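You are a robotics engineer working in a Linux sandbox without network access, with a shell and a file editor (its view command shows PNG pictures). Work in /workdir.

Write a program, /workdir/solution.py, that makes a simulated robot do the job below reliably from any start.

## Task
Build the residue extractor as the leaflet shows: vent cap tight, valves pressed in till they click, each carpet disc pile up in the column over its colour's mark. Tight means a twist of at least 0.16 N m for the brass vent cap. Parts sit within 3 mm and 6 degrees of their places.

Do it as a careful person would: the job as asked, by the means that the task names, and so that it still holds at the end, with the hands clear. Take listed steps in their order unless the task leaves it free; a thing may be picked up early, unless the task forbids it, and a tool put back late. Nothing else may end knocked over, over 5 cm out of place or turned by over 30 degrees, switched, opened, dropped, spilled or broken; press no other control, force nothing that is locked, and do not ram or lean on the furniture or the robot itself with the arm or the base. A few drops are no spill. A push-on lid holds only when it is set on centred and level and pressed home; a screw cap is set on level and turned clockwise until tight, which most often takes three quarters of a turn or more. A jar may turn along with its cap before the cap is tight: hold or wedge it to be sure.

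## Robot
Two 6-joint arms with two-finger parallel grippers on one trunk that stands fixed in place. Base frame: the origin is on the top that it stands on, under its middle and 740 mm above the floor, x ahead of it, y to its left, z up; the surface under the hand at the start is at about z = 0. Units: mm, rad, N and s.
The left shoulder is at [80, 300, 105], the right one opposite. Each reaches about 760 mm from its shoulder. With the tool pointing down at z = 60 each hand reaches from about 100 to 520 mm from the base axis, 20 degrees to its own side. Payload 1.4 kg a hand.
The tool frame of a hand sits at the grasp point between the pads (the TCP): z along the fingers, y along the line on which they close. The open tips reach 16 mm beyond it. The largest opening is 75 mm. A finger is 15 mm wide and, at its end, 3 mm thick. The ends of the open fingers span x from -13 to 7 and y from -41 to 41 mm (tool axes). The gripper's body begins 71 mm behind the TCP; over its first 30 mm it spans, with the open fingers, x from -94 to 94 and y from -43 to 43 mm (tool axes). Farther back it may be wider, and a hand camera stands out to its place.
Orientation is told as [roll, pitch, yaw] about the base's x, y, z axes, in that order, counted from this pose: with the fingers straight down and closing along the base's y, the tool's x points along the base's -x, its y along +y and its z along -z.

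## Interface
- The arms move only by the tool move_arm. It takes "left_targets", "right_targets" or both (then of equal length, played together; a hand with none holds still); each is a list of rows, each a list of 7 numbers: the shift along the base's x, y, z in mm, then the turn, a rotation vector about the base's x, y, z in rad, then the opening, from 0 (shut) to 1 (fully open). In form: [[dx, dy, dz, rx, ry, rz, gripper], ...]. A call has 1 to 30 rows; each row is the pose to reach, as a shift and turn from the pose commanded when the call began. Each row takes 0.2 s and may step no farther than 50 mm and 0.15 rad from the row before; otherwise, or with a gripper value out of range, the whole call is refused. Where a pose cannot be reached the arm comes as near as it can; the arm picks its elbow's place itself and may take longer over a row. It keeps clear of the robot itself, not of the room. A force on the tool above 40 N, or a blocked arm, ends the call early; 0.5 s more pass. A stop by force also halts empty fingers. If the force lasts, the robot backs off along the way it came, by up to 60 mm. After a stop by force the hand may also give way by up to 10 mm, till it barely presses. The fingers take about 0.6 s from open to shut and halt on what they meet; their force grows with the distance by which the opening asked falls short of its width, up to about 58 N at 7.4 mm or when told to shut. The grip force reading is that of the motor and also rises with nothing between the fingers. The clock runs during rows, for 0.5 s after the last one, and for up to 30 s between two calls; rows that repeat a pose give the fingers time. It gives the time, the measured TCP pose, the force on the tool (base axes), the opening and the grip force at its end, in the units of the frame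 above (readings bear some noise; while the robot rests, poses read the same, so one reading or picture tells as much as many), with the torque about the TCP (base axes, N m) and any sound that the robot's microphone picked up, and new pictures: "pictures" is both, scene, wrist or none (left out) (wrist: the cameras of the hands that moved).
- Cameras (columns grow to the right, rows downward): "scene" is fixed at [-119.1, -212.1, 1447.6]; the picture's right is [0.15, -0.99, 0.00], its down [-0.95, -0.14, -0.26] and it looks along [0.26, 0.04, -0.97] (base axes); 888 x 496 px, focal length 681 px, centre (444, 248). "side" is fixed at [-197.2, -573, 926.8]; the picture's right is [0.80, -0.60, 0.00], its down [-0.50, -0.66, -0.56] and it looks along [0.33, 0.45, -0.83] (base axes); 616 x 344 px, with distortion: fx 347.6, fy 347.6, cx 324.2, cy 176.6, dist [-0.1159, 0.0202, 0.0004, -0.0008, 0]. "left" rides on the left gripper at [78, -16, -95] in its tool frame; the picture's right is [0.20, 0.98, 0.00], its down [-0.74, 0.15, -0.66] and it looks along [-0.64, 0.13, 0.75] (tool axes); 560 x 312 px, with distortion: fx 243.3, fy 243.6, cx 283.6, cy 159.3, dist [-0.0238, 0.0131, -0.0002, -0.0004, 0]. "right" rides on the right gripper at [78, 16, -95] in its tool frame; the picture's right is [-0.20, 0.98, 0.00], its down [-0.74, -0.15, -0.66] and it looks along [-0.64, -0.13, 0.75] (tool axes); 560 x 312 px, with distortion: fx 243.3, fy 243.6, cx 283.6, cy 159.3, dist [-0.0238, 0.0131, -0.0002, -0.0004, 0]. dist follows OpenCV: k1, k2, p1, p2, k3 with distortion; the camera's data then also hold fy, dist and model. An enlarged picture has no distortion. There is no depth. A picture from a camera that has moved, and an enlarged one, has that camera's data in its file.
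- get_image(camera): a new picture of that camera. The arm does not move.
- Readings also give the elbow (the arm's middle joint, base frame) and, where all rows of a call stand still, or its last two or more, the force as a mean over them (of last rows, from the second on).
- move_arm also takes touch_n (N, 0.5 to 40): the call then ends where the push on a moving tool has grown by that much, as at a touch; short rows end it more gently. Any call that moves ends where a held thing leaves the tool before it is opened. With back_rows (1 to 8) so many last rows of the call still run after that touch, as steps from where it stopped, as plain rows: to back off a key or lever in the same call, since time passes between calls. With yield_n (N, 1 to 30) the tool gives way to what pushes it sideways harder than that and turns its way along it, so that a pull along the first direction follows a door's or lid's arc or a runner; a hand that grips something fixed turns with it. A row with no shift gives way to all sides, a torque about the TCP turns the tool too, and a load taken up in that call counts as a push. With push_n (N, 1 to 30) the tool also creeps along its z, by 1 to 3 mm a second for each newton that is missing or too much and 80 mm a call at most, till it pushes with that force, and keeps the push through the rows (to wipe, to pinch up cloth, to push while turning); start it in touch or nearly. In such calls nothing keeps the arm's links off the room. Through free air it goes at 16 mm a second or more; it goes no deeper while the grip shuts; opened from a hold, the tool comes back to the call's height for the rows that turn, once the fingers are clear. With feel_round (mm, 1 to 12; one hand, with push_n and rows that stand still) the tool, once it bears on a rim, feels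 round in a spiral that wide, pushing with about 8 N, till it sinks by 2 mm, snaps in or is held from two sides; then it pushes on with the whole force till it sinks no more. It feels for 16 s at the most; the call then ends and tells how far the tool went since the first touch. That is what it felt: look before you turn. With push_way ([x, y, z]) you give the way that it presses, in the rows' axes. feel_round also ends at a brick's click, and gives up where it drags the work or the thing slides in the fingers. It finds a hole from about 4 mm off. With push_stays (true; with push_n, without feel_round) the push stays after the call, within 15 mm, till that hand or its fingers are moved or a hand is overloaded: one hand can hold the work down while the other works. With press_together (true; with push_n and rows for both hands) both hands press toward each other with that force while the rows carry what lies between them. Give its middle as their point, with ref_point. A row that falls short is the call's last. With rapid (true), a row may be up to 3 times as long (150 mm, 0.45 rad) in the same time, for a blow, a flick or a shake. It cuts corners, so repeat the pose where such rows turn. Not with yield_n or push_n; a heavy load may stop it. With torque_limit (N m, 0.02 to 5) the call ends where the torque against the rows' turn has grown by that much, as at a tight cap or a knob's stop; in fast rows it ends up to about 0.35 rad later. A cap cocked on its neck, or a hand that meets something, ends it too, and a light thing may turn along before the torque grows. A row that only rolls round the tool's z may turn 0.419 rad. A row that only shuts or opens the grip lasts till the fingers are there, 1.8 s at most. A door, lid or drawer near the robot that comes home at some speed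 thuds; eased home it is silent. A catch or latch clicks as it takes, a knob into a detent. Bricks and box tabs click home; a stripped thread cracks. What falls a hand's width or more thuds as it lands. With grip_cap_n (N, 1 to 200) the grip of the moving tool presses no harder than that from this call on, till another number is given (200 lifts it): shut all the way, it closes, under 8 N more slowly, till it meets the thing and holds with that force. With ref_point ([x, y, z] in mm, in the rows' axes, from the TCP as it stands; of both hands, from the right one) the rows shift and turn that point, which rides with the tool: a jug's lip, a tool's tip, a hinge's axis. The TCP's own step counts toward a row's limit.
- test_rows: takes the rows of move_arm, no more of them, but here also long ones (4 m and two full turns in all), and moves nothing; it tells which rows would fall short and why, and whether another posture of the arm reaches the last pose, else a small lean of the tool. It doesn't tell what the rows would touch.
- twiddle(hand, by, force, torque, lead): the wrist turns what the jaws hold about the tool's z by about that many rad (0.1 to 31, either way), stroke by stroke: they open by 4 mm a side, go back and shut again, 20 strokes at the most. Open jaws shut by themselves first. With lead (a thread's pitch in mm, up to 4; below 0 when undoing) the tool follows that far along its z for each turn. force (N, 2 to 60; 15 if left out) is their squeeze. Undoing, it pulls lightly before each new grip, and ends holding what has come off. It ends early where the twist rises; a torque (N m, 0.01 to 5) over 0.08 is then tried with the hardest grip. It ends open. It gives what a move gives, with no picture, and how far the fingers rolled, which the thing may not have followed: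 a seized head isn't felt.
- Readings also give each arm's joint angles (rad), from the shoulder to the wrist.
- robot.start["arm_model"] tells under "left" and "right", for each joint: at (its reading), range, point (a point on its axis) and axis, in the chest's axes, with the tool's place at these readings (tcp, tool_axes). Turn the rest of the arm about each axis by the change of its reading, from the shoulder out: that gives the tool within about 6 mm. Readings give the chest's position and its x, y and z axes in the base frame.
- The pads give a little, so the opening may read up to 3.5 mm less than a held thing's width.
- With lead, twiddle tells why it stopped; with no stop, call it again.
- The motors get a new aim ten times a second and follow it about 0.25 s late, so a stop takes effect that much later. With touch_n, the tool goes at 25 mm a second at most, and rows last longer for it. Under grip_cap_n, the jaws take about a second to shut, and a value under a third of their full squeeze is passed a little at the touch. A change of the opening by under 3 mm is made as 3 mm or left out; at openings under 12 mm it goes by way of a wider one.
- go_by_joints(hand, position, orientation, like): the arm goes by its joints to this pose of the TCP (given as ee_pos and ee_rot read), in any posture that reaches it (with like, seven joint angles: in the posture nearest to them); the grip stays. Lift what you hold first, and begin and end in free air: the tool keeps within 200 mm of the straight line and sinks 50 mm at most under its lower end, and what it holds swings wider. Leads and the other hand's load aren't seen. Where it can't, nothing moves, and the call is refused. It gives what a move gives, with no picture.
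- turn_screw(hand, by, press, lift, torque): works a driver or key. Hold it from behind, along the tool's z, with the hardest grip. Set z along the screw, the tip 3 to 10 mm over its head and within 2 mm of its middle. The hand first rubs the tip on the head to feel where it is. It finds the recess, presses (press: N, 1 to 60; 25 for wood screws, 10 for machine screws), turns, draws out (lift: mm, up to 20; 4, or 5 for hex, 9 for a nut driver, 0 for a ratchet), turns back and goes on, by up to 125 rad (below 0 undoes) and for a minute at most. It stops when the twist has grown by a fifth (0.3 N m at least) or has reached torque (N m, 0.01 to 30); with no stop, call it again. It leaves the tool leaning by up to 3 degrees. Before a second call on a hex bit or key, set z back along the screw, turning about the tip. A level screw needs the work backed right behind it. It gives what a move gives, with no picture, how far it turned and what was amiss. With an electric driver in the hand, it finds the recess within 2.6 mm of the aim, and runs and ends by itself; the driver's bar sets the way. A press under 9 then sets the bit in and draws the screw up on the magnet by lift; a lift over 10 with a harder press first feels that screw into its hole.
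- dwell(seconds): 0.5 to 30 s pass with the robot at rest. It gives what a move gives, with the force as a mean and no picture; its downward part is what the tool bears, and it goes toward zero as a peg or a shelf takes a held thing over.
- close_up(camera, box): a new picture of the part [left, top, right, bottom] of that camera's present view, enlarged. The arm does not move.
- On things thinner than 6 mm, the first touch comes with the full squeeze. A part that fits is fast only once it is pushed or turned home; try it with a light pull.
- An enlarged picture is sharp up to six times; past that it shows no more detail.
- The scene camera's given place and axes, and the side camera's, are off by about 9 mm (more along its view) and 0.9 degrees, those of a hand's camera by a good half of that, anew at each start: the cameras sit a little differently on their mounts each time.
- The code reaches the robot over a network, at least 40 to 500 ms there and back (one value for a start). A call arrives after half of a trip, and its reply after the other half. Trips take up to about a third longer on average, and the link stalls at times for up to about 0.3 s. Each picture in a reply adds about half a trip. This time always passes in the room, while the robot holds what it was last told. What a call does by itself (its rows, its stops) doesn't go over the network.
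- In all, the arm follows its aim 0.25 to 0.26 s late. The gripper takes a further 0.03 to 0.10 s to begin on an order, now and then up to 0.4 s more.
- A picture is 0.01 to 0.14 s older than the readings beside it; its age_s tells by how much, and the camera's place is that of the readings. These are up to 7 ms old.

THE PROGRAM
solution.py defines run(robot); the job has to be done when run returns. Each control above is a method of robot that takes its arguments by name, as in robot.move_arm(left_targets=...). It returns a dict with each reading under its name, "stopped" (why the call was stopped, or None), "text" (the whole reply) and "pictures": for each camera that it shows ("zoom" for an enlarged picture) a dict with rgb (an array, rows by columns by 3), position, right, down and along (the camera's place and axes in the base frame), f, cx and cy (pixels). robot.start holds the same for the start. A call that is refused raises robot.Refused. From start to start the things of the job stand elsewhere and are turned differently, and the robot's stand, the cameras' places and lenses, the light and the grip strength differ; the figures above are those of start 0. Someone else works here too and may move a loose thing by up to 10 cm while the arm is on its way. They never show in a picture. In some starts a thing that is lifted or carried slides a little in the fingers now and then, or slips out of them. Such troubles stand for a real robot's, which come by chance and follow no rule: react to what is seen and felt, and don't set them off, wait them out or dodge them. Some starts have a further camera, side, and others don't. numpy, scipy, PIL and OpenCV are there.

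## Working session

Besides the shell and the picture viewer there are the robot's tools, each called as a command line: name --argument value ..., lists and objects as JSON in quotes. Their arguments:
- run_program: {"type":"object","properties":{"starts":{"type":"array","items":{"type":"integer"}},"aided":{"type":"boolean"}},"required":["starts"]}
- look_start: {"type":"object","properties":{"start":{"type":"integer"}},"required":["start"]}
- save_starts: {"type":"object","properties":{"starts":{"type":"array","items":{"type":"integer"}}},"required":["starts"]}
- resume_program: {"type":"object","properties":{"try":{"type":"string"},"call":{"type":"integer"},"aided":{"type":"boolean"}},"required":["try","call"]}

Start 0 reads:
time_s: 0.0
left_ee_pos: [399.8, 291.9, 114.4]
left_ee_rot: [-0.024, -0.003, 0.005]
left_force: [0.0, -0.1, -0.9]
left_moment: [0.01, -0.01, 0.01]
left_opening: 74.9
left_finger_force: 0.0
left_joint angles: [0.01, 0.433, 0.0, 1.337, 1.368, 1.546, 0.016]
left_elbow: [190.9, 299.1, 345.2]
right_ee_pos: [399.4, -292.7, 123.0]
right_ee_rot: [0.017, 0.009, -0.007]
right_force: [0.4, 0.6, -0.7]
right_moment: [-0.02, -0.02, -0.02]
right_opening: 74.9
right_finger_force: 0.1
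right_joint angles: [0.01, 0.449, 0.0, 1.285, 1.417, 1.553, 0.017]
right_elbow: [194.0, -299.1, 343.2]
chest position: [0.0, -0.1, 105.1]
chest axes: [[1.0, 0.0, 0.0], [0.0, 1.0, 0.0], [0.0, 0.0, 1.0]]
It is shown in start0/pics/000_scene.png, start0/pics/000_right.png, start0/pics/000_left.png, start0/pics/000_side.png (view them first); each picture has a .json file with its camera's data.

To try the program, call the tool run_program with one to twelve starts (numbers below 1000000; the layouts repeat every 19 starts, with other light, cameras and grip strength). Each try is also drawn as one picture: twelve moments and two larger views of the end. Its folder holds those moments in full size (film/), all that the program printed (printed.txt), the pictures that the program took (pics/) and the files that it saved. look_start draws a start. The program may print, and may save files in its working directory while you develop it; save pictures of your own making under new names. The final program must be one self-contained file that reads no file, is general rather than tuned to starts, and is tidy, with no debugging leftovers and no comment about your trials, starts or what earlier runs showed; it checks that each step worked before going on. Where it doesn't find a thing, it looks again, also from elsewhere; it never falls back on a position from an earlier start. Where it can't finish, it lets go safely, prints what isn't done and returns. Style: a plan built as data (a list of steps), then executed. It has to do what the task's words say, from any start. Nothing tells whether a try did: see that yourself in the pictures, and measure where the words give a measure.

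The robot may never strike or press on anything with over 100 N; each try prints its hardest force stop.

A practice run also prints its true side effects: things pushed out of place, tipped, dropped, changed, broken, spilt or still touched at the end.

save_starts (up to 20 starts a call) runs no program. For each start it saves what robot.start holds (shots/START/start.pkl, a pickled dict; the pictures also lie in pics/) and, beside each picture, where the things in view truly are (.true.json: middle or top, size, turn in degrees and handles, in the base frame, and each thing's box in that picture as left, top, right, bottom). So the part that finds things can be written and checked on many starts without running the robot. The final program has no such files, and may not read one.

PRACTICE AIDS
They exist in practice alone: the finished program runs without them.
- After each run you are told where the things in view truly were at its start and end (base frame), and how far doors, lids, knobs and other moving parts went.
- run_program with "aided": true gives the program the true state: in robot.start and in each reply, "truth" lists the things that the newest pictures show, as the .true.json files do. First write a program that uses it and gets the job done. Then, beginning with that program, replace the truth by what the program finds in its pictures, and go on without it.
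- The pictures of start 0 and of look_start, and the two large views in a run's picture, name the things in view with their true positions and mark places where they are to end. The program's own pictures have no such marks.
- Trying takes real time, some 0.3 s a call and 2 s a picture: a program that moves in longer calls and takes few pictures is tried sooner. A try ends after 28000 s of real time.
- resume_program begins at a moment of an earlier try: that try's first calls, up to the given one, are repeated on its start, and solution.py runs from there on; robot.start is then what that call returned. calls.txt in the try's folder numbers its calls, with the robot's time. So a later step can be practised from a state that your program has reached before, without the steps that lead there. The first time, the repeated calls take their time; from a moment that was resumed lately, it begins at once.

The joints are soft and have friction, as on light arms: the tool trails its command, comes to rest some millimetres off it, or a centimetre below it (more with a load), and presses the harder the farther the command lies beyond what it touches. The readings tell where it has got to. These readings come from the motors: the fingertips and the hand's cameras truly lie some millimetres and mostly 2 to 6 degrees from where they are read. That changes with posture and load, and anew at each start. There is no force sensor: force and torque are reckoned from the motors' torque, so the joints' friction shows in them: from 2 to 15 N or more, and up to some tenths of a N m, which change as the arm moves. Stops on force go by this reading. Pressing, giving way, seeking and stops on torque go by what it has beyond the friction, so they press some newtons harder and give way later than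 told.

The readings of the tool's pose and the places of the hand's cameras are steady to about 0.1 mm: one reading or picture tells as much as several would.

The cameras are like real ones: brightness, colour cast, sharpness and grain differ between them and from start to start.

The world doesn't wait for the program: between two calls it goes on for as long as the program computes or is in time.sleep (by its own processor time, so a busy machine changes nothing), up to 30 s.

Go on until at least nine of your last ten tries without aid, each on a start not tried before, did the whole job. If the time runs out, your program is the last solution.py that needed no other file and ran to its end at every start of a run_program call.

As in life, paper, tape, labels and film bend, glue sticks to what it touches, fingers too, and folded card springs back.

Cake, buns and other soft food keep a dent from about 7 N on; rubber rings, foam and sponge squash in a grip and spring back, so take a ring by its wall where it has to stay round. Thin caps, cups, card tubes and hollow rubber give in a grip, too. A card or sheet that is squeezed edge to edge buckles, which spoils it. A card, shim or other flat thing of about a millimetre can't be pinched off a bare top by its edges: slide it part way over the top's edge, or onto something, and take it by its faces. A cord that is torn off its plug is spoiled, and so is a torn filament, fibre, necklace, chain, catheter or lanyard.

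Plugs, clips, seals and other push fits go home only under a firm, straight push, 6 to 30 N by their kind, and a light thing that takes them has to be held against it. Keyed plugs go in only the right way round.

```bash
cd /workdir; ls -laR . | head -60; nproc; free -g; python3 -V; pip list 2>/dev/null | head -50
```

```text
.:
total 16
drwxr-xr-x  4 agent agent 4096 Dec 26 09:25 .
drwxr-xr-x 22 root  root  4096 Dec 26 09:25 ..
drwxr-xr-x  2 agent agent 4096 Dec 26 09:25 pics
drwxr-xr-x  3 agent agent 4096 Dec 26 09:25 start0

./pics:
total 8
drwxr-xr-x 2 agent agent 4096 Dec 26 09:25 .
drwxr-xr-x 4 agent agent 4096 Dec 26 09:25 ..

./start0:
total 12
drwxr-xr-x 3 agent agent 4096 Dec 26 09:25 .
drwxr-xr-x 4 agent agent 4096 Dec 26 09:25 ..
drwxr-xr-x 2 agent agent 4096 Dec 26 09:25 pics

./start0/pics:
total 1364
drwxr-xr-x 2 agent agent   4096 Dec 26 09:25 .
drwxr-xr-x 3 agent agent   4096 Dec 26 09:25 ..
-rw-r--r-- 1 agent agent    275 Jan  1  1970 000_left.json
-rw-r--r-- 1 agent agent 182336 Jan  1  1970 000_left.png
-rw-r--r-- 1 agent agent    274 Jan  1  1970 000_right.json
-rw-r--r-- 1 agent agent 248314 Jan  1  1970 000_right.png
-rw-r--r-- 1 agent agent    198 Jan  1  1970 000_scene.json
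-rw-r--r-- 1 agent agent 588104 Jan  1  1970 000_scene.png
-rw-r--r-- 1 agent agent    276 Jan  1  1970 000_side.json
-rw-r--r-- 1 agent agent 347857 Jan  1  1970 000_side.png
2
               total        used        free      shared  buff/cache   available
Mem:               3           0           3           0           0           3
Swap:              0           0           0
Python 3.13.15
```

View /workdir/start0/pics/000_scene.png

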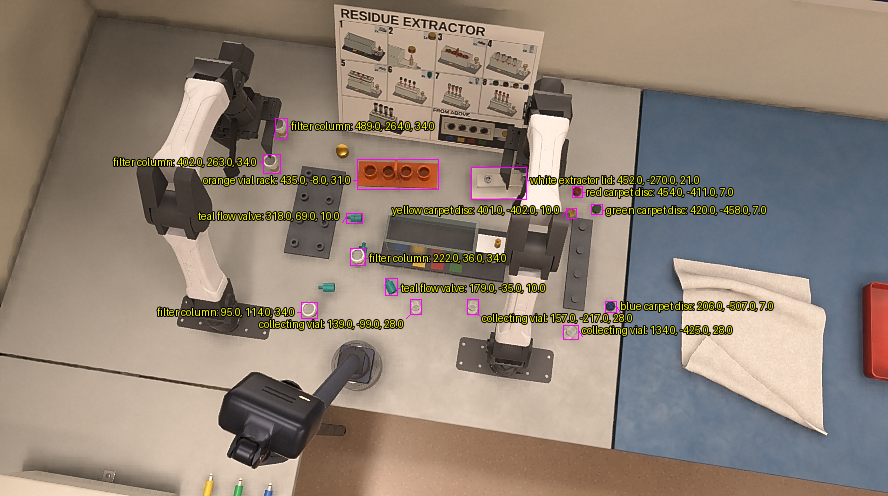

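View /workdir/start0/pics/000_right.png

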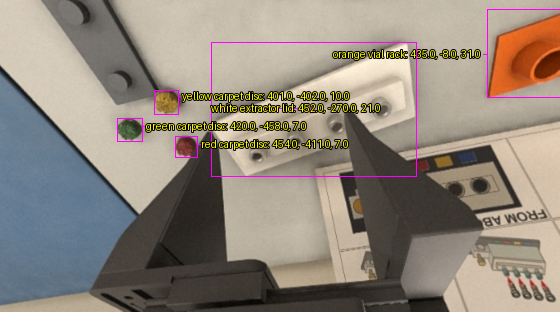

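View /workdir/start0/pics/000_left.png

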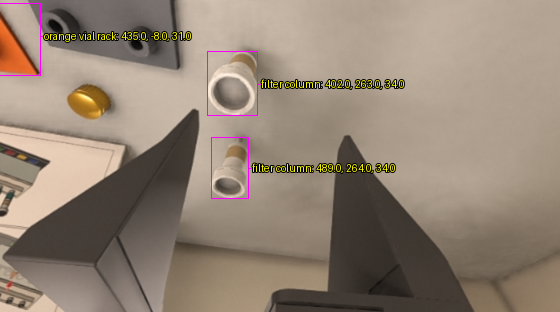

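View /workdir/start0/pics/000_side.png

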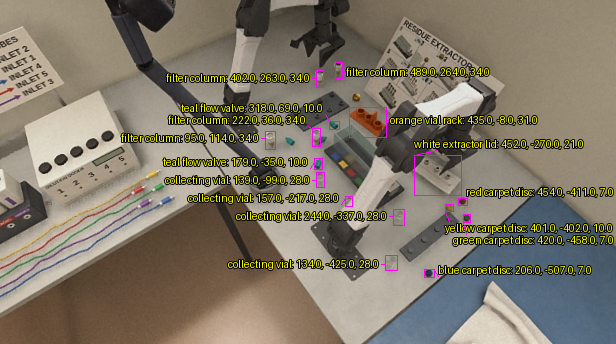

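save_starts --starts '[0,1,2,3,4,5,6,7,8,9,10,11,12,13,14,15,16,17,18]'

```text
shots/0: start.pkl, pics/000_scene.true.json, pics/000_right.true.json, pics/000_left.true.json, pics/000_side.true.json
shots/1: start.pkl, pics/000_scene.true.json, pics/000_right.true.json, pics/000_left.true.json, pics/000_side.true.json
shots/2: start.pkl, pics/000_scene.true.json, pics/000_right.true.json, pics/000_left.true.json, pics/000_side.true.json
shots/3: start.pkl, pics/000_scene.true.json, pics/000_right.true.json, pics/000_left.true.json, pics/000_side.true.json
shots/4: start.pkl, pics/000_scene.true.json, pics/000_right.true.json, pics/000_left.true.json, pics/000_side.true.json
shots/5: start.pkl, pics/000_scene.true.json, pics/000_right.true.json, pics/000_left.true.json, pics/000_side.true.json
shots/6: start.pkl, pics/000_scene.true.json, pics/000_right.true.json, pics/000_left.true.json, pics/000_side.true.json
shots/7: start.pkl, pics/000_scene.true.json, pics/000_right.true.json, pics/000_left.true.json, pics/000_side.true.json
shots/8: start.pkl, pics/000_scene.true.json, pics/000_right.true.json, pics/000_left.true.json, pics/000_side.true.json
shots/9: start.pkl, pics/000_scene.true.json, pics/000_right.true.json, pics/000_left.true.json, pics/000_side.true.json
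shots/10: start.pkl, pics/000_scene.true.json, pics/000_right.true.json, pics/000_left.true.json, pics/000_side.true.json
shots/11: start.pkl, pics/000_scene.true.json, pics/000_right.true.json, pics/000_left.true.json, pics/000_side.true.json
shots/12: start.pkl, pics/000_scene.true.json, pics/000_right.true.json, pics/000_left.true.json, pics/000_side.true.json
shots/13: start.pkl, pics/000_scene.true.json, pics/000_right.true.json, pics/000_left.true.json, pics/000_side.true.json
shots/14: start.pkl, pics/000_scene.true.json, pics/000_right.true.json, pics/000_left.true.json, pics/000_side.true.json
shots/15: start.pkl, pics/000_scene.true.json, pics/000_right.true.json, pics/000_left.true.json, pics/000_side.true.json
shots/16: start.pkl, pics/000_scene.true.json, pics/000_right.true.json, pics/000_left.true.json, pics/000_side.true.json
shots/17: start.pkl, pics/000_scene.true.json, pics/000_right.true.json, pics/000_left.true.json, pics/000_side.true.json
shots/18: start.pkl, pics/000_scene.true.json, pics/000_right.true.json, pics/000_left.true.json, pics/000_side.true.json
```

```bash
cd /workdir; cat start0/pics/*.json; python3 -c "
import numpy, scipy, cv2, PIL
print(numpy.__version__, scipy.__version__, cv2.__version__, PIL.__version__)"; python3 -c "import torch" ; python3 -c "import sklearn"; python3 -c "import matplotlib"; which gcc g++ cc
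```

```text
{"position": [321.7, 277.7, 210.0], "right": [-0.2086, 0.9777, -0.025], "down": [0.7349, 0.1736, 0.6556], "along": [0.6452, 0.1184, -0.7547], "f": 243.3, "cx": 283.6, "cy": 159.3, "fy": 243.6, "dist": [-0.0238, 0.0131, -0.0002, -0.0004, 0], "model": "radial", "age_s": 0.034}{"position": [323.7, -277.7, 219.6], "right": [0.2107, 0.9775, 0.0149], "down": [0.7429, -0.17, 0.6474], "along": [0.6354, -0.1253, -0.762], "f": 243.3, "cx": 283.6, "cy": 159.3, "fy": 243.6, "dist": [-0.0238, 0.0131, -0.0002, -0.0004, 0], "model": "radial", "age_s": 0.038}{"position": [-119.1, -212.1, 1447.6], "right": [0.1485, -0.9889, 0.0], "down": [-0.9548, -0.1434, -0.2604], "along": [0.2575, 0.0387, -0.9655], "f": 681.4, "cx": 444.0, "cy": 248.0, "age_s": 0.029}{"position": [-197.2, -573.0, 926.8], "right": [0.8009, -0.5988, 0.0], "down": [-0.4968, -0.6645, -0.5583], "along": [0.3343, 0.4471, -0.8297], "f": 347.6, "cx": 324.2, "cy": 176.6, "fy": 347.6, "dist": [-0.1159, 0.0202, 0.0004, -0.0008, 0], "model": "radial", "age_s": 0.029}2.3.5 1.16.1 4.12.0 12.3.0Traceback (most recent call last):
  File "<string>", line 1, in <module>
    import torch
ModuleNotFoundError: No module named 'torch'
Traceback (most recent call last):
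  File "<string>", line 1, in <module>
    import sklearn
ModuleNotFoundError: No module named 'sklearn'
Traceback (most recent call last):
  File "<string>", line 1, in <module>
    import matplotlib
ModuleNotFoundError: No module named 'matplotlib'
which: no gcc in (/usr/local/sbin:/usr/local/bin:/usr/sbin:/usr/bin:/sbin:/bin)
which: no g++ in (/usr/local/sbin:/usr/local/bin:/usr/sbin:/usr/bin:/sbin:/bin)
which: no cc in (/usr/local/sbin:/usr/local/bin:/usr/sbin:/usr/bin:/sbin:/bin)
```

```bash
cd /workdir; ls -R shots/0; python3 -c "
import pickle, json
d=pickle.load(open('shots/0/start.pkl','rb'))
for k,v in d.items():
    if k=='pictures':
        for c,p in v.items(): print(c,{a:(b.shape if a=='rgb' else b) for a,b in p.items()})
    else: print(k,repr(v))
"; cat shots/0/pics/000_scene.true.json
```

```text
shots/0:
pics
start.pkl

shots/0/pics:
000_left.json
000_left.png
000_left.true.json
000_right.json
000_right.png
000_right.true.json
000_scene.json
000_scene.png
000_scene.true.json
000_side.json
000_side.png
000_side.true.json
stopped None
text 'time_s: 0.0\nleft_ee_pos: [399.8, 291.9, 114.4]\nleft_ee_rot: [-0.024, -0.003, 0.005]\nleft_force: [0.0, -0.1, -0.9]\nleft_moment: [0.01, -0.01, 0.01]\nleft_opening: 74.9\nleft_finger_force: 0.0\nleft_joint angles: [0.01, 0.433, 0.0, 1.337, 1.368, 1.546, 0.016]\nleft_elbow: [190.9, 299.1, 345.2]\nright_ee_pos: [399.4, -292.7, 123.0]\nright_ee_rot: [0.017, 0.009, -0.007]\nright_force: [0.4, 0.6, -0.7]\nright_moment: [-0.02, -0.02, -0.02]\nright_opening: 74.9\nright_finger_force: 0.1\nright_joint angles: [0.01, 0.449, 0.0, 1.285, 1.417, 1.553, 0.017]\nright_elbow: [194.0, -299.1, 343.2]\nchest position: [0.0, -0.1, 105.1]\nchest axes: [[1.0, 0.0, 0.0], [0.0, 1.0, 0.0], [0.0, 0.0, 1.0]]'
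time_s 0.0
left_ee_pos [399.8, 291.9, 114.4]
left_ee_rot [-0.024, -0.003, 0.005]
left_force [0.0, -0.1, -0.9]
left_moment [0.01, -0.01, 0.01]
left_opening 74.9
left_finger_force 0.0
left_joint angles [0.01, 0.433, 0.0, 1.337, 1.368, 1.546, 0.016]
left_elbow [190.9, 299.1, 345.2]
right_ee_pos [399.4, -292.7, 123.0]
right_ee_rot [0.017, 0.009, -0.007]
right_force [0.4, 0.6, -0.7]
right_moment [-0.02, -0.02, -0.02]
right_opening 74.9
right_finger_force 0.1
right_joint angles [0.01, 0.449, 0.0, 1.285, 1.417, 1.553, 0.017]
right_elbow [194.0, -299.1, 343.2]
chest position [0.0, -0.1, 105.1]
chest axes [[1.0, 0.0, 0.0], [0.0, 1.0, 0.0], [0.0, 0.0, 1.0]]
scene {'position': array([-119.1, -212.1, 1447.6]), 'right': array([ 0.1485, -0.9889,  0.    ]), 'down': array([-0.9548, -0.1434, -0.2604]), 'along': array([ 0.2575,  0.0387, -0.9655]), 'f': 681.4, 'cx': 444.0, 'cy': 248.0, 'age_s': 0.029, 'rgb': (496, 888, 3)}
right {'position': array([ 323.7, -277.7,  219.6]), 'right': array([0.2107, 0.9775, 0.0149]), 'down': array([ 0.7429, -0.17  ,  0.6474]), 'along': array([ 0.6354, -0.1253, -0.762 ]), 'f': 243.3, 'cx': 283.6, 'cy': 159.3, 'fy': 243.6, 'dist': array([-0.0238,  0.0131, -0.0002, -0.0004,  0.    ]), 'model': 'radial', 'age_s': 0.038, 'rgb': (312, 560, 3)}
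left {'position': array([321.7, 277.7, 210. ]), 'right': array([-0.2086,  0.9777, -0.025 ]), 'down': array([0.7349, 0.1736, 0.6556]), 'along': array([ 0.6452,  0.1184, -0.7547]), 'f': 243.3, 'cx': 283.6, 'cy': 159.3, 'fy': 243.6, 'dist': array([-0.0238,  0.0131, -0.0002, -0.0004,  0.    ]), 'model': 'radial', 'age_s': 0.034, 'rgb': (312, 560, 3)}
side {'position': array([-197.2, -573. ,  926.8]), 'right': array([ 0.8009, -0.5988,  0.    ]), 'down': array([-0.4968, -0.6645, -0.5583]), 'along': array([ 0.3343,  0.4471, -0.8297]), 'f': 347.6, 'cx': 324.2, 'cy': 176.6, 'fy': 347.6, 'dist': array([-0.1159,  0.0202,  0.0004, -0.0008,  0.    ]), 'model': 'radial', 'age_s': 0.029, 'rgb': (344, 616, 3)}
arm_model {'left': {'at': [0.01012, 0.43319, 0.0, 1.3371, 1.36747, 1.54689, 0.01588], 'range': [[-2.58309, 3.01942], [-1.53589, 2.05949], [0.0, 0.0], [0.03491, 3.05433], [-1.53589, 1.53589], [0.03491, 3.10669], [-2.05949, 2.05949]], 'point': [[60.0, 300.0, -40.9], [80.0, 299.8, 0.0], [80.0, 299.8, 0.0], [190.8, 298.7, 239.6], [442.9, 296.1, 249.9], [482.6, 295.7, 176.0], [443.3, 295.3, 140.6]], 'axis': [[0.0, 0.0, -1.0], [0.0101, 1.0, 0.0], [0.0, 0.0, 0.0], [0.0101, 1.0, 0.0], [0.0101, 1.0, 0.0], [0.9999, -0.0101, 0.0037], [-0.0035, 0.0239, 0.9997]], 'slides': [False, False, False, False, False, False, False], 'tcp': [399.7, 291.9, 9.5], 'tool_axes': [[-1.0, -0.0058, -0.0034], [-0.0058, 0.9997, -0.0239], [0.0035, -0.0239, -0.9997]]}, 'right': {'at': [0.00995, 0.44768, 0.0, 1.28491, 1.41791, 1.55264, 0.01763], 'range': [[-2.58309, 3.01942], [-1.53589, 2.05949], [0.0, 0.0], [0.03491, 3.05433], [-1.53589, 1.53589], [0.03491, 3.10669], [-2.05949, 2.05949]], 'point': [[60.0, -300.0, -40.9], [80.0, -299.8, 0.0], [80.0, -299.8, 0.0], [194.3, -298.6, 238.0], [445.7, -296.1, 257.8], [484.6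, -295.7, 183.4], [444.8, -295.5, 148.5]], 'axis': [[0.0, 0.0, 1.0], [-0.01, 1.0, 0.0], [0.0, 0.0, 0.0], [-0.01, 1.0, 0.0], [-0.01, 1.0, 0.0], [-0.9999, -0.01, 0.009], [-0.0092, 0.018, -0.9998]], 'slides': [False, False, False, False, False, False, False], 'tcp': [399.6, -292.8, 17.9], 'tool_axes': [[-0.9999, 0.0076, 0.0093], [0.0078, 0.9998, 0.0179], [-0.0092, 0.018, -0.9998]]}}
{"time_s": 0.0, "things": [{"name": "orange vial rack", "centre": [435.0, -8.0, 31.0], "size": [178.0, 60.0, 62.0], "yaw": -83.0, "tilt": 0, "foot_top_z": [0.0, 62.0], "box": [357, 159, 438, 189]}, {"name": "white extractor lid", "centre": [452.0, -270.0, 21.0], "size": [192.0, 74.0, 41.0], "yaw": -80.0, "tilt": 0, "foot_top_z": [0.0, 41.0], "box": [471, 167, 526, 199]}, {"name": "collecting vial", "centre": [157.0, -217.0, 28.0], "size": [22.0, 22.0, 56.0], "yaw": -144.0, "tilt": 0, "foot_top_z": [0.0, 56.0], "box": [467, 299, 478, 314]}, {"name": "filter column", "centre": [489.0, 264.0, 34.0], "size": [29.0, 29.0, 67.0], "yaw": -159.0, "tilt": 0, "foot_top_z": [0.0, 67.0], "box": [275, 118, 287, 138]}, {"name": "blue carpet disc", "centre": [206.0, -507.0, 7.0], "size": [21.0, 21.0, 13.0], "yaw": -50.0, "tilt": 0, "foot_top_z": [0.0, 13.0], "box": [605, 301, 616, 312]}, {"name": "collecting vial", "centre": [134.0, -425.0, 28.0], "size": [22.0, 22.0, 56.0], "yaw": 143.0, "tilt": 0, "foot_top_z": [0.0, 56.0], "box": [563, 325, 578, 339]}, {"name": "filter column", "centre": [402.0, 263.0, 34.0], "size": [29.0, 29.0, 67.0], "yaw": 126.0, "tilt": 0, "foot_top_z": [0.0, 67.0], "box": [263, 154, 280, 173]}, {"name": "yellow carpet disc", "centre": [401.0, -402.0, 10.0], "size": [21.0, 21.0, 13.0], "yaw": -180.0, "tilt": 27, "foot_top_z": [-2.0, 22.0], "box": [566, 208, 576, 218]}, {"name": "collecting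 vial", "centre": [139.0, -99.0, 28.0], "size": [22.0, 22.0, 56.0], "yaw": 180.0, "tilt": 0, "foot_top_z": [0.0, 56.0], "box": [410, 299, 421, 314]}, {"name": "filter column", "centre": [222.0, 36.0, 34.0], "size": [29.0, 29.0, 67.0], "yaw": -166.0, "tilt": 0, "foot_top_z": [0.0, 67.0], "box": [350, 248, 365, 265]}, {"name": "red carpet disc", "centre": [454.0, -411.0, 7.0], "size": [21.0, 21.0, 13.0], "yaw": -65.0, "tilt": 0, "foot_top_z": [0.0, 13.0], "box": [572, 186, 582, 197]}, {"name": "collecting vial", "centre": [244.0, -337.0, 28.0], "size": [22.0, 22.0, 56.0], "yaw": -111.0, "tilt": 0, "foot_top_z": [0.0, 56.0]}, {"name": "filter column", "centre": [95.0, 114.0, 34.0], "size": [29.0, 29.0, 67.0], "yaw": 6.0, "tilt": 0, "foot_top_z": [0.0, 67.0], "box": [301, 302, 317, 318]}, {"name": "green carpet disc", "centre": [420.0, -458.0, 7.0], "size": [21.0, 21.0, 13.0], "yaw": 37.0, "tilt": 0, "foot_top_z": [0.0, 13.0], "box": [591, 204, 602, 214]}, {"name": "teal flow valve", "centre": [179.0, -35.0, 10.0], "size": [19.0, 19.0, 34.0], "yaw": -144.0, "tilt": 90, "foot_top_z": [0.0, 19.0], "box": [385, 278, 397, 295]}, {"name": "teal flow valve", "centre": [318.0, 69.0, 10.0], "size": [19.0, 19.0, 34.0], "yaw": -85.0, "tilt": 90, "foot_top_z": [0.0, 19.0], "box": [346, 213, 362, 223]}]}
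```

```bash
cd /workdir; python3 -c "
import json,glob
for s in range(19):
    print('==',s)
    seen={}
    for f in sorted(glob.glob(f'shots/{s}/pics/*.true.json')):
        for t in json.load(open(f))['things']:
            seen[(t['name'],tuple(t['centre']))]=t
    if s<4:
      for k in sorted(seen):
        t=seen[k]; print({a:b for a,b in t.items() if a!='box'})
    else:
      from collections import Counter
      print(dict(Counter(k[0] for k in seen)))
"
mkdir -p v; python3 -c "
import pickle,cv2
for s in range(19):
    d=pickle.load(open(f'shots/{s}/start.pkl','rb'))
    im=d['pictures']['scene']['rgb']
    cv2.imwrite(f'v/s{s}.png',cv2.resize(im[:,:,::-1],None,fx=2,fy=2,interpolation=cv2.INTER_CUBIC))
"
```

```text
== 0
{'name': 'blue carpet disc', 'centre': [206.0, -507.0, 7.0], 'size': [21.0, 21.0, 13.0], 'yaw': -50.0, 'tilt': 0, 'foot_top_z': [0.0, 13.0]}
{'name': 'collecting vial', 'centre': [134.0, -425.0, 28.0], 'size': [22.0, 22.0, 56.0], 'yaw': 143.0, 'tilt': 0, 'foot_top_z': [0.0, 56.0]}
{'name': 'collecting vial', 'centre': [139.0, -99.0, 28.0], 'size': [22.0, 22.0, 56.0], 'yaw': 180.0, 'tilt': 0, 'foot_top_z': [0.0, 56.0]}
{'name': 'collecting vial', 'centre': [157.0, -217.0, 28.0], 'size': [22.0, 22.0, 56.0], 'yaw': -144.0, 'tilt': 0, 'foot_top_z': [0.0, 56.0]}
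{'name': 'collecting vial', 'centre': [244.0, -337.0, 28.0], 'size': [22.0, 22.0, 56.0], 'yaw': -111.0, 'tilt': 0, 'foot_top_z': [0.0, 56.0]}
{'name': 'filter column', 'centre': [95.0, 114.0, 34.0], 'size': [29.0, 29.0, 67.0], 'yaw': 6.0, 'tilt': 0, 'foot_top_z': [0.0, 67.0]}
{'name': 'filter column', 'centre': [222.0, 36.0, 34.0], 'size': [29.0, 29.0, 67.0], 'yaw': -166.0, 'tilt': 0, 'foot_top_z': [0.0, 67.0]}
{'name': 'filter column', 'centre': [402.0, 263.0, 34.0], 'size': [29.0, 29.0, 67.0], 'yaw': 126.0, 'tilt': 0, 'foot_top_z': [0.0, 67.0]}
{'name': 'filter column', 'centre': [489.0, 264.0, 34.0], 'size': [29.0, 29.0, 67.0], 'yaw': -159.0, 'tilt': 0, 'foot_top_z': [0.0, 67.0]}
{'name': 'green carpet disc', 'centre': [420.0, -458.0, 7.0], 'size': [21.0, 21.0, 13.0], 'yaw': 37.0, 'tilt': 0, 'foot_top_z': [0.0, 13.0]}
{'name': 'orange vial rack', 'centre': [435.0, -8.0, 31.0], 'size': [178.0, 60.0, 62.0], 'yaw': -83.0, 'tilt': 0, 'foot_top_z': [0.0, 62.0]}
{'name': 'red carpet disc', 'centre': [454.0, -411.0, 7.0], 'size': [21.0, 21.0, 13.0], 'yaw': -65.0, 'tilt': 0, 'foot_top_z': [0.0, 13.0]}
{'name': 'teal flow valve', 'centre': [179.0, -35.0, 10.0], 'size': [19.0, 19.0, 34.0], 'yaw': -144.0, 'tilt': 90, 'foot_top_z': [0.0, 19.0]}
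{'name': 'teal flow valve', 'centre': [318.0, 69.0, 10.0], 'size': [19.0, 19.0, 34.0], 'yaw': -85.0, 'tilt': 90, 'foot_top_z': [0.0, 19.0]}
{'name': 'white extractor lid', 'centre': [452.0, -270.0, 21.0], 'size': [192.0, 74.0, 41.0], 'yaw': -80.0, 'tilt': 0, 'foot_top_z': [0.0, 41.0]}
{'name': 'yellow carpet disc', 'centre': [401.0, -402.0, 10.0], 'size': [21.0, 21.0, 13.0], 'yaw': -180.0, 'tilt': 27, 'foot_top_z': [-2.0, 22.0]}
== 1
{'name': 'blue carpet disc', 'centre': [448.0, -434.0, 7.0], 'size': [21.0, 21.0, 13.0], 'yaw': 69.0, 'tilt': 0, 'foot_top_z': [0.0, 13.0]}
{'name': 'collecting vial', 'centre': [130.0, -394.0, 28.0], 'size': [22.0, 22.0, 56.0], 'yaw': 101.0, 'tilt': 0, 'foot_top_z': [0.0, 56.0]}
{'name': 'collecting vial', 'centre': [170.0, -91.0, 28.0], 'size': [22.0, 22.0, 56.0], 'yaw': 49.0, 'tilt': 0, 'foot_top_z': [0.0, 56.0]}
{'name': 'collecting vial', 'centre': [287.0, -278.0, 28.0], 'size': [22.0, 22.0, 56.0], 'yaw': 35.0, 'tilt': 0, 'foot_top_z': [0.0, 56.0]}
{'name': 'collecting vial', 'centre': [456.0, -343.0, 28.0], 'size': [22.0, 22.0, 56.0], 'yaw': 161.0, 'tilt': 0, 'foot_top_z': [0.0, 56.0]}
{'name': 'filter column', 'centre': [158.0, 196.0, 34.0], 'size': [29.0, 29.0, 67.0], 'yaw': 11.0, 'tilt': 0, 'foot_top_z': [0.0, 67.0]}
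{'name': 'filter column', 'centre': [290.0, 343.0, 34.0], 'size': [29.0, 29.0, 67.0], 'yaw': 121.0, 'tilt': 0, 'foot_top_z': [0.0, 67.0]}
{'name': 'filter column', 'centre': [379.0, 254.0, 42.0], 'size': [29.0, 29.0, 67.0], 'yaw': 3.0, 'tilt': 0, 'foot_top_z': [8.0, 75.0]}
{'name': 'filter column', 'centre': [432.0, 38.0, 34.0], 'size': [29.0, 29.0, 67.0], 'yaw': 137.0, 'tilt': 0, 'foot_top_z': [0.0, 67.0]}
{'name': 'green carpet disc', 'centre': [433.0, -243.0, 7.0], 'size': [21.0, 21.0, 13.0], 'yaw': -98.0, 'tilt': 0, 'foot_top_z': [0.0, 13.0]}
{'name': 'orange vial rack', 'centre': [410.0, 114.0, 31.0], 'size': [178.0, 60.0, 62.0], 'yaw': 180.0, 'tilt': 0, 'foot_top_z': [0.0, 62.0]}
{'name': 'red carpet disc', 'centre': [143.0, -348.0, 7.0], 'size': [21.0, 21.0, 13.0], 'yaw': -48.0, 'tilt': 0, 'foot_top_z': [0.0, 13.0]}
{'name': 'teal flow valve', 'centre': [149.0, 14.0, 10.0], 'size': [19.0, 19.0, 34.0], 'yaw': 5.0, 'tilt': 90, 'foot_top_z': [0.0, 19.0]}
{'name': 'teal flow valve', 'centre': [161.0, 267.0, 10.0], 'size': [19.0, 19.0, 34.0], 'yaw': 85.0, 'tilt': 90, 'foot_top_z': [0.0, 19.0]}
{'name': 'white extractor lid', 'centre': [419.0, -110.0, 21.0], 'size': [192.0, 74.0, 41.0], 'yaw': 100.0, 'tilt': 0, 'foot_top_z': [0.0, 41.0]}
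{'name': 'yellow carpet disc', 'centre': [134.0, -163.0, 7.0], 'size': [21.0, 21.0, 13.0], 'yaw': -53.0, 'tilt': 0, 'foot_top_z': [0.0, 13.0]}
== 2
{'name': 'blue carpet disc', 'centre': [186.0, -720.0, 7.0], 'size': [21.0, 21.0, 13.0], 'yaw': 176.0, 'tilt': 0, 'foot_top_z': [0.0, 13.0]}
{'name': 'collecting vial', 'centre': [98.0, -640.0, 28.0], 'size': [22.0, 22.0, 56.0], 'yaw': -83.0, 'tilt': 0, 'foot_top_z': [0.0, 56.0]}
{'name': 'collecting vial', 'centre': [122.0, -234.0, 28.0], 'size': [22.0, 22.0, 56.0], 'yaw': 43.0, 'tilt': 0, 'foot_top_z': [0.0, 56.0]}
{'name': 'collecting vial', 'centre': [188.0, -310.0, 28.0], 'size': [22.0, 22.0, 56.0], 'yaw': -87.0, 'tilt': 0, 'foot_top_z': [0.0, 56.0]}
{'name': 'collecting vial', 'centre': [276.0, -683.0, 28.0], 'size': [22.0, 22.0, 56.0], 'yaw': -32.0, 'tilt': 0, 'foot_top_z': [0.0, 56.0]}
{'name': 'filter column', 'centre': [139.0, -23.0, 34.0], 'size': [29.0, 29.0, 67.0], 'yaw': 78.0, 'tilt': 0, 'foot_top_z': [0.0, 67.0]}
{'name': 'filter column', 'centre': [140.0, -133.0, 34.0], 'size': [29.0, 29.0, 67.0], 'yaw': -167.0, 'tilt': 0, 'foot_top_z': [0.0, 67.0]}
{'name': 'filter column', 'centre': [315.0, 72.0, 34.0], 'size': [29.0, 29.0, 67.0], 'yaw': -168.0, 'tilt': 0, 'foot_top_z': [0.0, 67.0]}
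{'name': 'filter column', 'centre': [479.0, 22.0, 34.0], 'size': [29.0, 29.0, 67.0], 'yaw': -60.0, 'tilt': 0, 'foot_top_z': [0.0, 67.0]}
{'name': 'green carpet disc', 'centre': [446.0, -417.0, 7.0], 'size': [21.0, 21.0, 13.0], 'yaw': 75.0, 'tilt': 0, 'foot_top_z': [0.0, 13.0]}
{'name': 'orange vial rack', 'centre': [410.0, -238.0, 31.0], 'size': [178.0, 60.0, 62.0], 'yaw': 82.0, 'tilt': 0, 'foot_top_z': [0.0, 62.0]}
{'name': 'red carpet disc', 'centre': [487.0, -557.0, 7.0], 'size': [21.0, 21.0, 13.0], 'yaw': -175.0, 'tilt': 0, 'foot_top_z': [0.0, 13.0]}
{'name': 'teal flow valve', 'centre': [110.0, 41.0, 10.0], 'size': [19.0, 19.0, 34.0], 'yaw': 119.0, 'tilt': 90, 'foot_top_z': [0.0, 19.0]}
{'name': 'teal flow valve', 'centre': [199.0, -72.0, 11.0], 'size': [19.0, 19.0, 34.0], 'yaw': -90.0, 'tilt': 96, 'foot_top_z': [-4.0, 26.0]}
{'name': 'white extractor lid', 'centre': [237.0, -538.0, 21.0], 'size': [192.0, 74.0, 41.0], 'yaw': 179.0, 'tilt': 0, 'foot_top_z': [0.0, 41.0]}
{'name': 'yellow carpet disc', 'centre': [362.0, -465.0, 7.0], 'size': [21.0, 21.0, 13.0], 'yaw': 147.0, 'tilt': 0, 'foot_top_z': [0.0, 13.0]}
== 3
{'name': 'blue carpet disc', 'centre': [410.0, -442.0, 7.0], 'size': [21.0, 21.0, 13.0], 'yaw': 85.0, 'tilt': 180, 'foot_top_z': [0.0, 13.0]}
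{'name': 'collecting vial', 'centre': [121.0, -144.0, 28.0], 'size': [22.0, 22.0, 56.0], 'yaw': -136.0, 'tilt': 0, 'foot_top_z': [0.0, 56.0]}
{'name': 'collecting vial', 'centre': [444.0, -122.0, 28.0], 'size': [22.0, 22.0, 56.0], 'yaw': 71.0, 'tilt': 0, 'foot_top_z': [0.0, 56.0]}
{'name': 'collecting vial', 'centre': [503.0, -447.0, 28.0], 'size': [22.0, 22.0, 56.0], 'yaw': 130.0, 'tilt': 0, 'foot_top_z': [0.0, 56.0]}
{'name': 'collecting vial', 'centre': [508.0, -495.0, 28.0], 'size': [22.0, 22.0, 56.0], 'yaw': -108.0, 'tilt': 0, 'foot_top_z': [0.0, 56.0]}
{'name': 'filter column', 'centre': [87.0, -2.0, 34.0], 'size': [29.0, 29.0, 67.0], 'yaw': 123.0, 'tilt': 0, 'foot_top_z': [0.0, 67.0]}
{'name': 'filter column', 'centre': [212.0, 118.0, 42.0], 'size': [29.0, 29.0, 67.0], 'yaw': 98.0, 'tilt': 0, 'foot_top_z': [8.0, 75.0]}
{'name': 'filter column', 'centre': [230.0, 280.0, 34.0], 'size': [29.0, 29.0, 67.0], 'yaw': -66.0, 'tilt': 0, 'foot_top_z': [0.0, 67.0]}
{'name': 'filter column', 'centre': [450.0, 74.0, 34.0], 'size': [29.0, 29.0, 67.0], 'yaw': -19.0, 'tilt': 0, 'foot_top_z': [0.0, 67.0]}
{'name': 'green carpet disc', 'centre': [202.0, -393.0, 7.0], 'size': [21.0, 21.0, 13.0], 'yaw': 66.0, 'tilt': 0, 'foot_top_z': [0.0, 13.0]}
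{'name': 'orange vial rack', 'centre': [378.0, -32.0, 31.0], 'size': [178.0, 60.0, 62.0], 'yaw': -90.0, 'tilt': 0, 'foot_top_z': [0.0, 62.0]}
{'name': 'red carpet disc', 'centre': [147.0, -471.0, 7.0], 'size': [21.0, 21.0, 13.0], 'yaw': -155.0, 'tilt': 0, 'foot_top_z': [0.0, 13.0]}
{'name': 'teal flow valve', 'centre': [134.0, 201.0, 10.0], 'size': [19.0, 19.0, 34.0], 'yaw': -168.0, 'tilt': 90, 'foot_top_z': [0.0, 19.0]}
{'name': 'teal flow valve', 'centre': [308.0, 259.0, 10.0], 'size': [19.0, 19.0, 34.0], 'yaw': 128.0, 'tilt': 90, 'foot_top_z': [0.0, 19.0]}
{'name': 'white extractor lid', 'centre': [425.0, -286.0, 21.0], 'size': [192.0, 74.0, 41.0], 'yaw': -97.0, 'tilt': 0, 'foot_top_z': [0.0, 41.0]}
{'name': 'yellow carpet disc', 'centre': [161.0, -423.0, 7.0], 'size': [21.0, 21.0, 13.0], 'yaw': 132.0, 'tilt': 0, 'foot_top_z': [0.0, 13.0]}
== 4
{'orange vial rack': 1, 'white extractor lid': 1, 'collecting vial': 4, 'filter column': 4, 'blue carpet disc': 1, 'yellow carpet disc': 1, 'red carpet disc': 1, 'green carpet disc': 1, 'teal flow valve': 2}
== 5
{'orange vial rack': 1, 'white extractor lid': 1, 'collecting vial': 4, 'filter column': 4, 'blue carpet disc': 1, 'yellow carpet disc': 1, 'red carpet disc': 1, 'green carpet disc': 1, 'teal flow valve': 2}
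== 6
{'orange vial rack': 1, 'white extractor lid': 1, 'collecting vial': 4, 'filter column': 4, 'blue carpet disc': 1, 'yellow carpet disc': 1, 'red carpet disc': 1, 'green carpet disc': 1, 'teal flow valve': 2}
== 7
{'orange vial rack': 1, 'white extractor lid': 1, 'collecting vial': 4, 'filter column': 4, 'blue carpet disc': 1, 'yellow carpet disc': 1, 'red carpet disc': 1, 'green carpet disc': 1, 'teal flow valve': 2}
== 8
{'orange vial rack': 1, 'white extractor lid': 1, 'collecting vial': 4, 'filter column': 4, 'blue carpet disc': 1, 'yellow carpet disc': 1, 'red carpet disc': 1, 'green carpet disc': 1, 'teal flow valve': 2}
== 9
{'orange vial rack': 1, 'white extractor lid': 1, 'collecting vial': 4, 'filter column': 4, 'blue carpet disc': 1, 'yellow carpet disc': 1, 'red carpet disc': 1, 'green carpet disc': 1, 'teal flow valve': 2}
== 10
{'orange vial rack': 1, 'white extractor lid': 1, 'collecting vial': 4, 'filter column': 4, 'blue carpet disc': 1, 'yellow carpet disc': 1, 'red carpet disc': 1, 'green carpet disc': 1, 'teal flow valve': 2}
== 11
{'orange vial rack': 1, 'white extractor lid': 1, 'collecting vial': 4, 'filter column': 4, 'blue carpet disc': 1, 'yellow carpet disc': 1, 'red carpet disc': 1, 'green carpet disc': 1, 'teal flow valve': 2}
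== 12
{'orange vial rack': 1, 'white extractor lid': 1, 'collecting vial': 4, 'filter column': 4, 'blue carpet disc': 1, 'yellow carpet disc': 1, 'red carpet disc': 1, 'green carpet disc': 1, 'teal flow valve': 2}
== 13
{'orange vial rack': 1, 'white extractor lid': 1, 'collecting vial': 4, 'filter column': 4, 'blue carpet disc': 1, 'yellow carpet disc': 1, 'red carpet disc': 1, 'green carpet disc': 1, 'teal flow valve': 2}
== 14
{'orange vial rack': 1, 'white extractor lid': 1, 'collecting vial': 4, 'filter column': 4, 'blue carpet disc': 1, 'yellow carpet disc': 1, 'red carpet disc': 1, 'green carpet disc': 1, 'teal flow valve': 2}
== 15
{'orange vial rack': 1, 'white extractor lid': 1, 'collecting vial': 4, 'filter column': 4, 'blue carpet disc': 1, 'yellow carpet disc': 1, 'red carpet disc': 1, 'green carpet disc': 1, 'teal flow valve': 2}
== 16
{'orange vial rack': 1, 'white extractor lid': 1, 'collecting vial': 4, 'filter column': 4, 'blue carpet disc': 1, 'yellow carpet disc': 1, 'red carpet disc': 1, 'green carpet disc': 1, 'teal flow valve': 2}
== 17
{'orange vial rack': 1, 'white extractor lid': 1, 'collecting vial': 4, 'filter column': 4, 'blue carpet disc': 1, 'yellow carpet disc': 1, 'red carpet disc': 1, 'green carpet disc': 1, 'teal flow valve': 2}
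== 18
{'orange vial rack': 1, 'white extractor lid': 1, 'collecting vial': 4, 'filter column': 4, 'blue carpet disc': 1, 'yellow carpet disc': 1, 'red carpet disc': 1, 'green carpet disc': 1, 'teal flow valve': 2}
```

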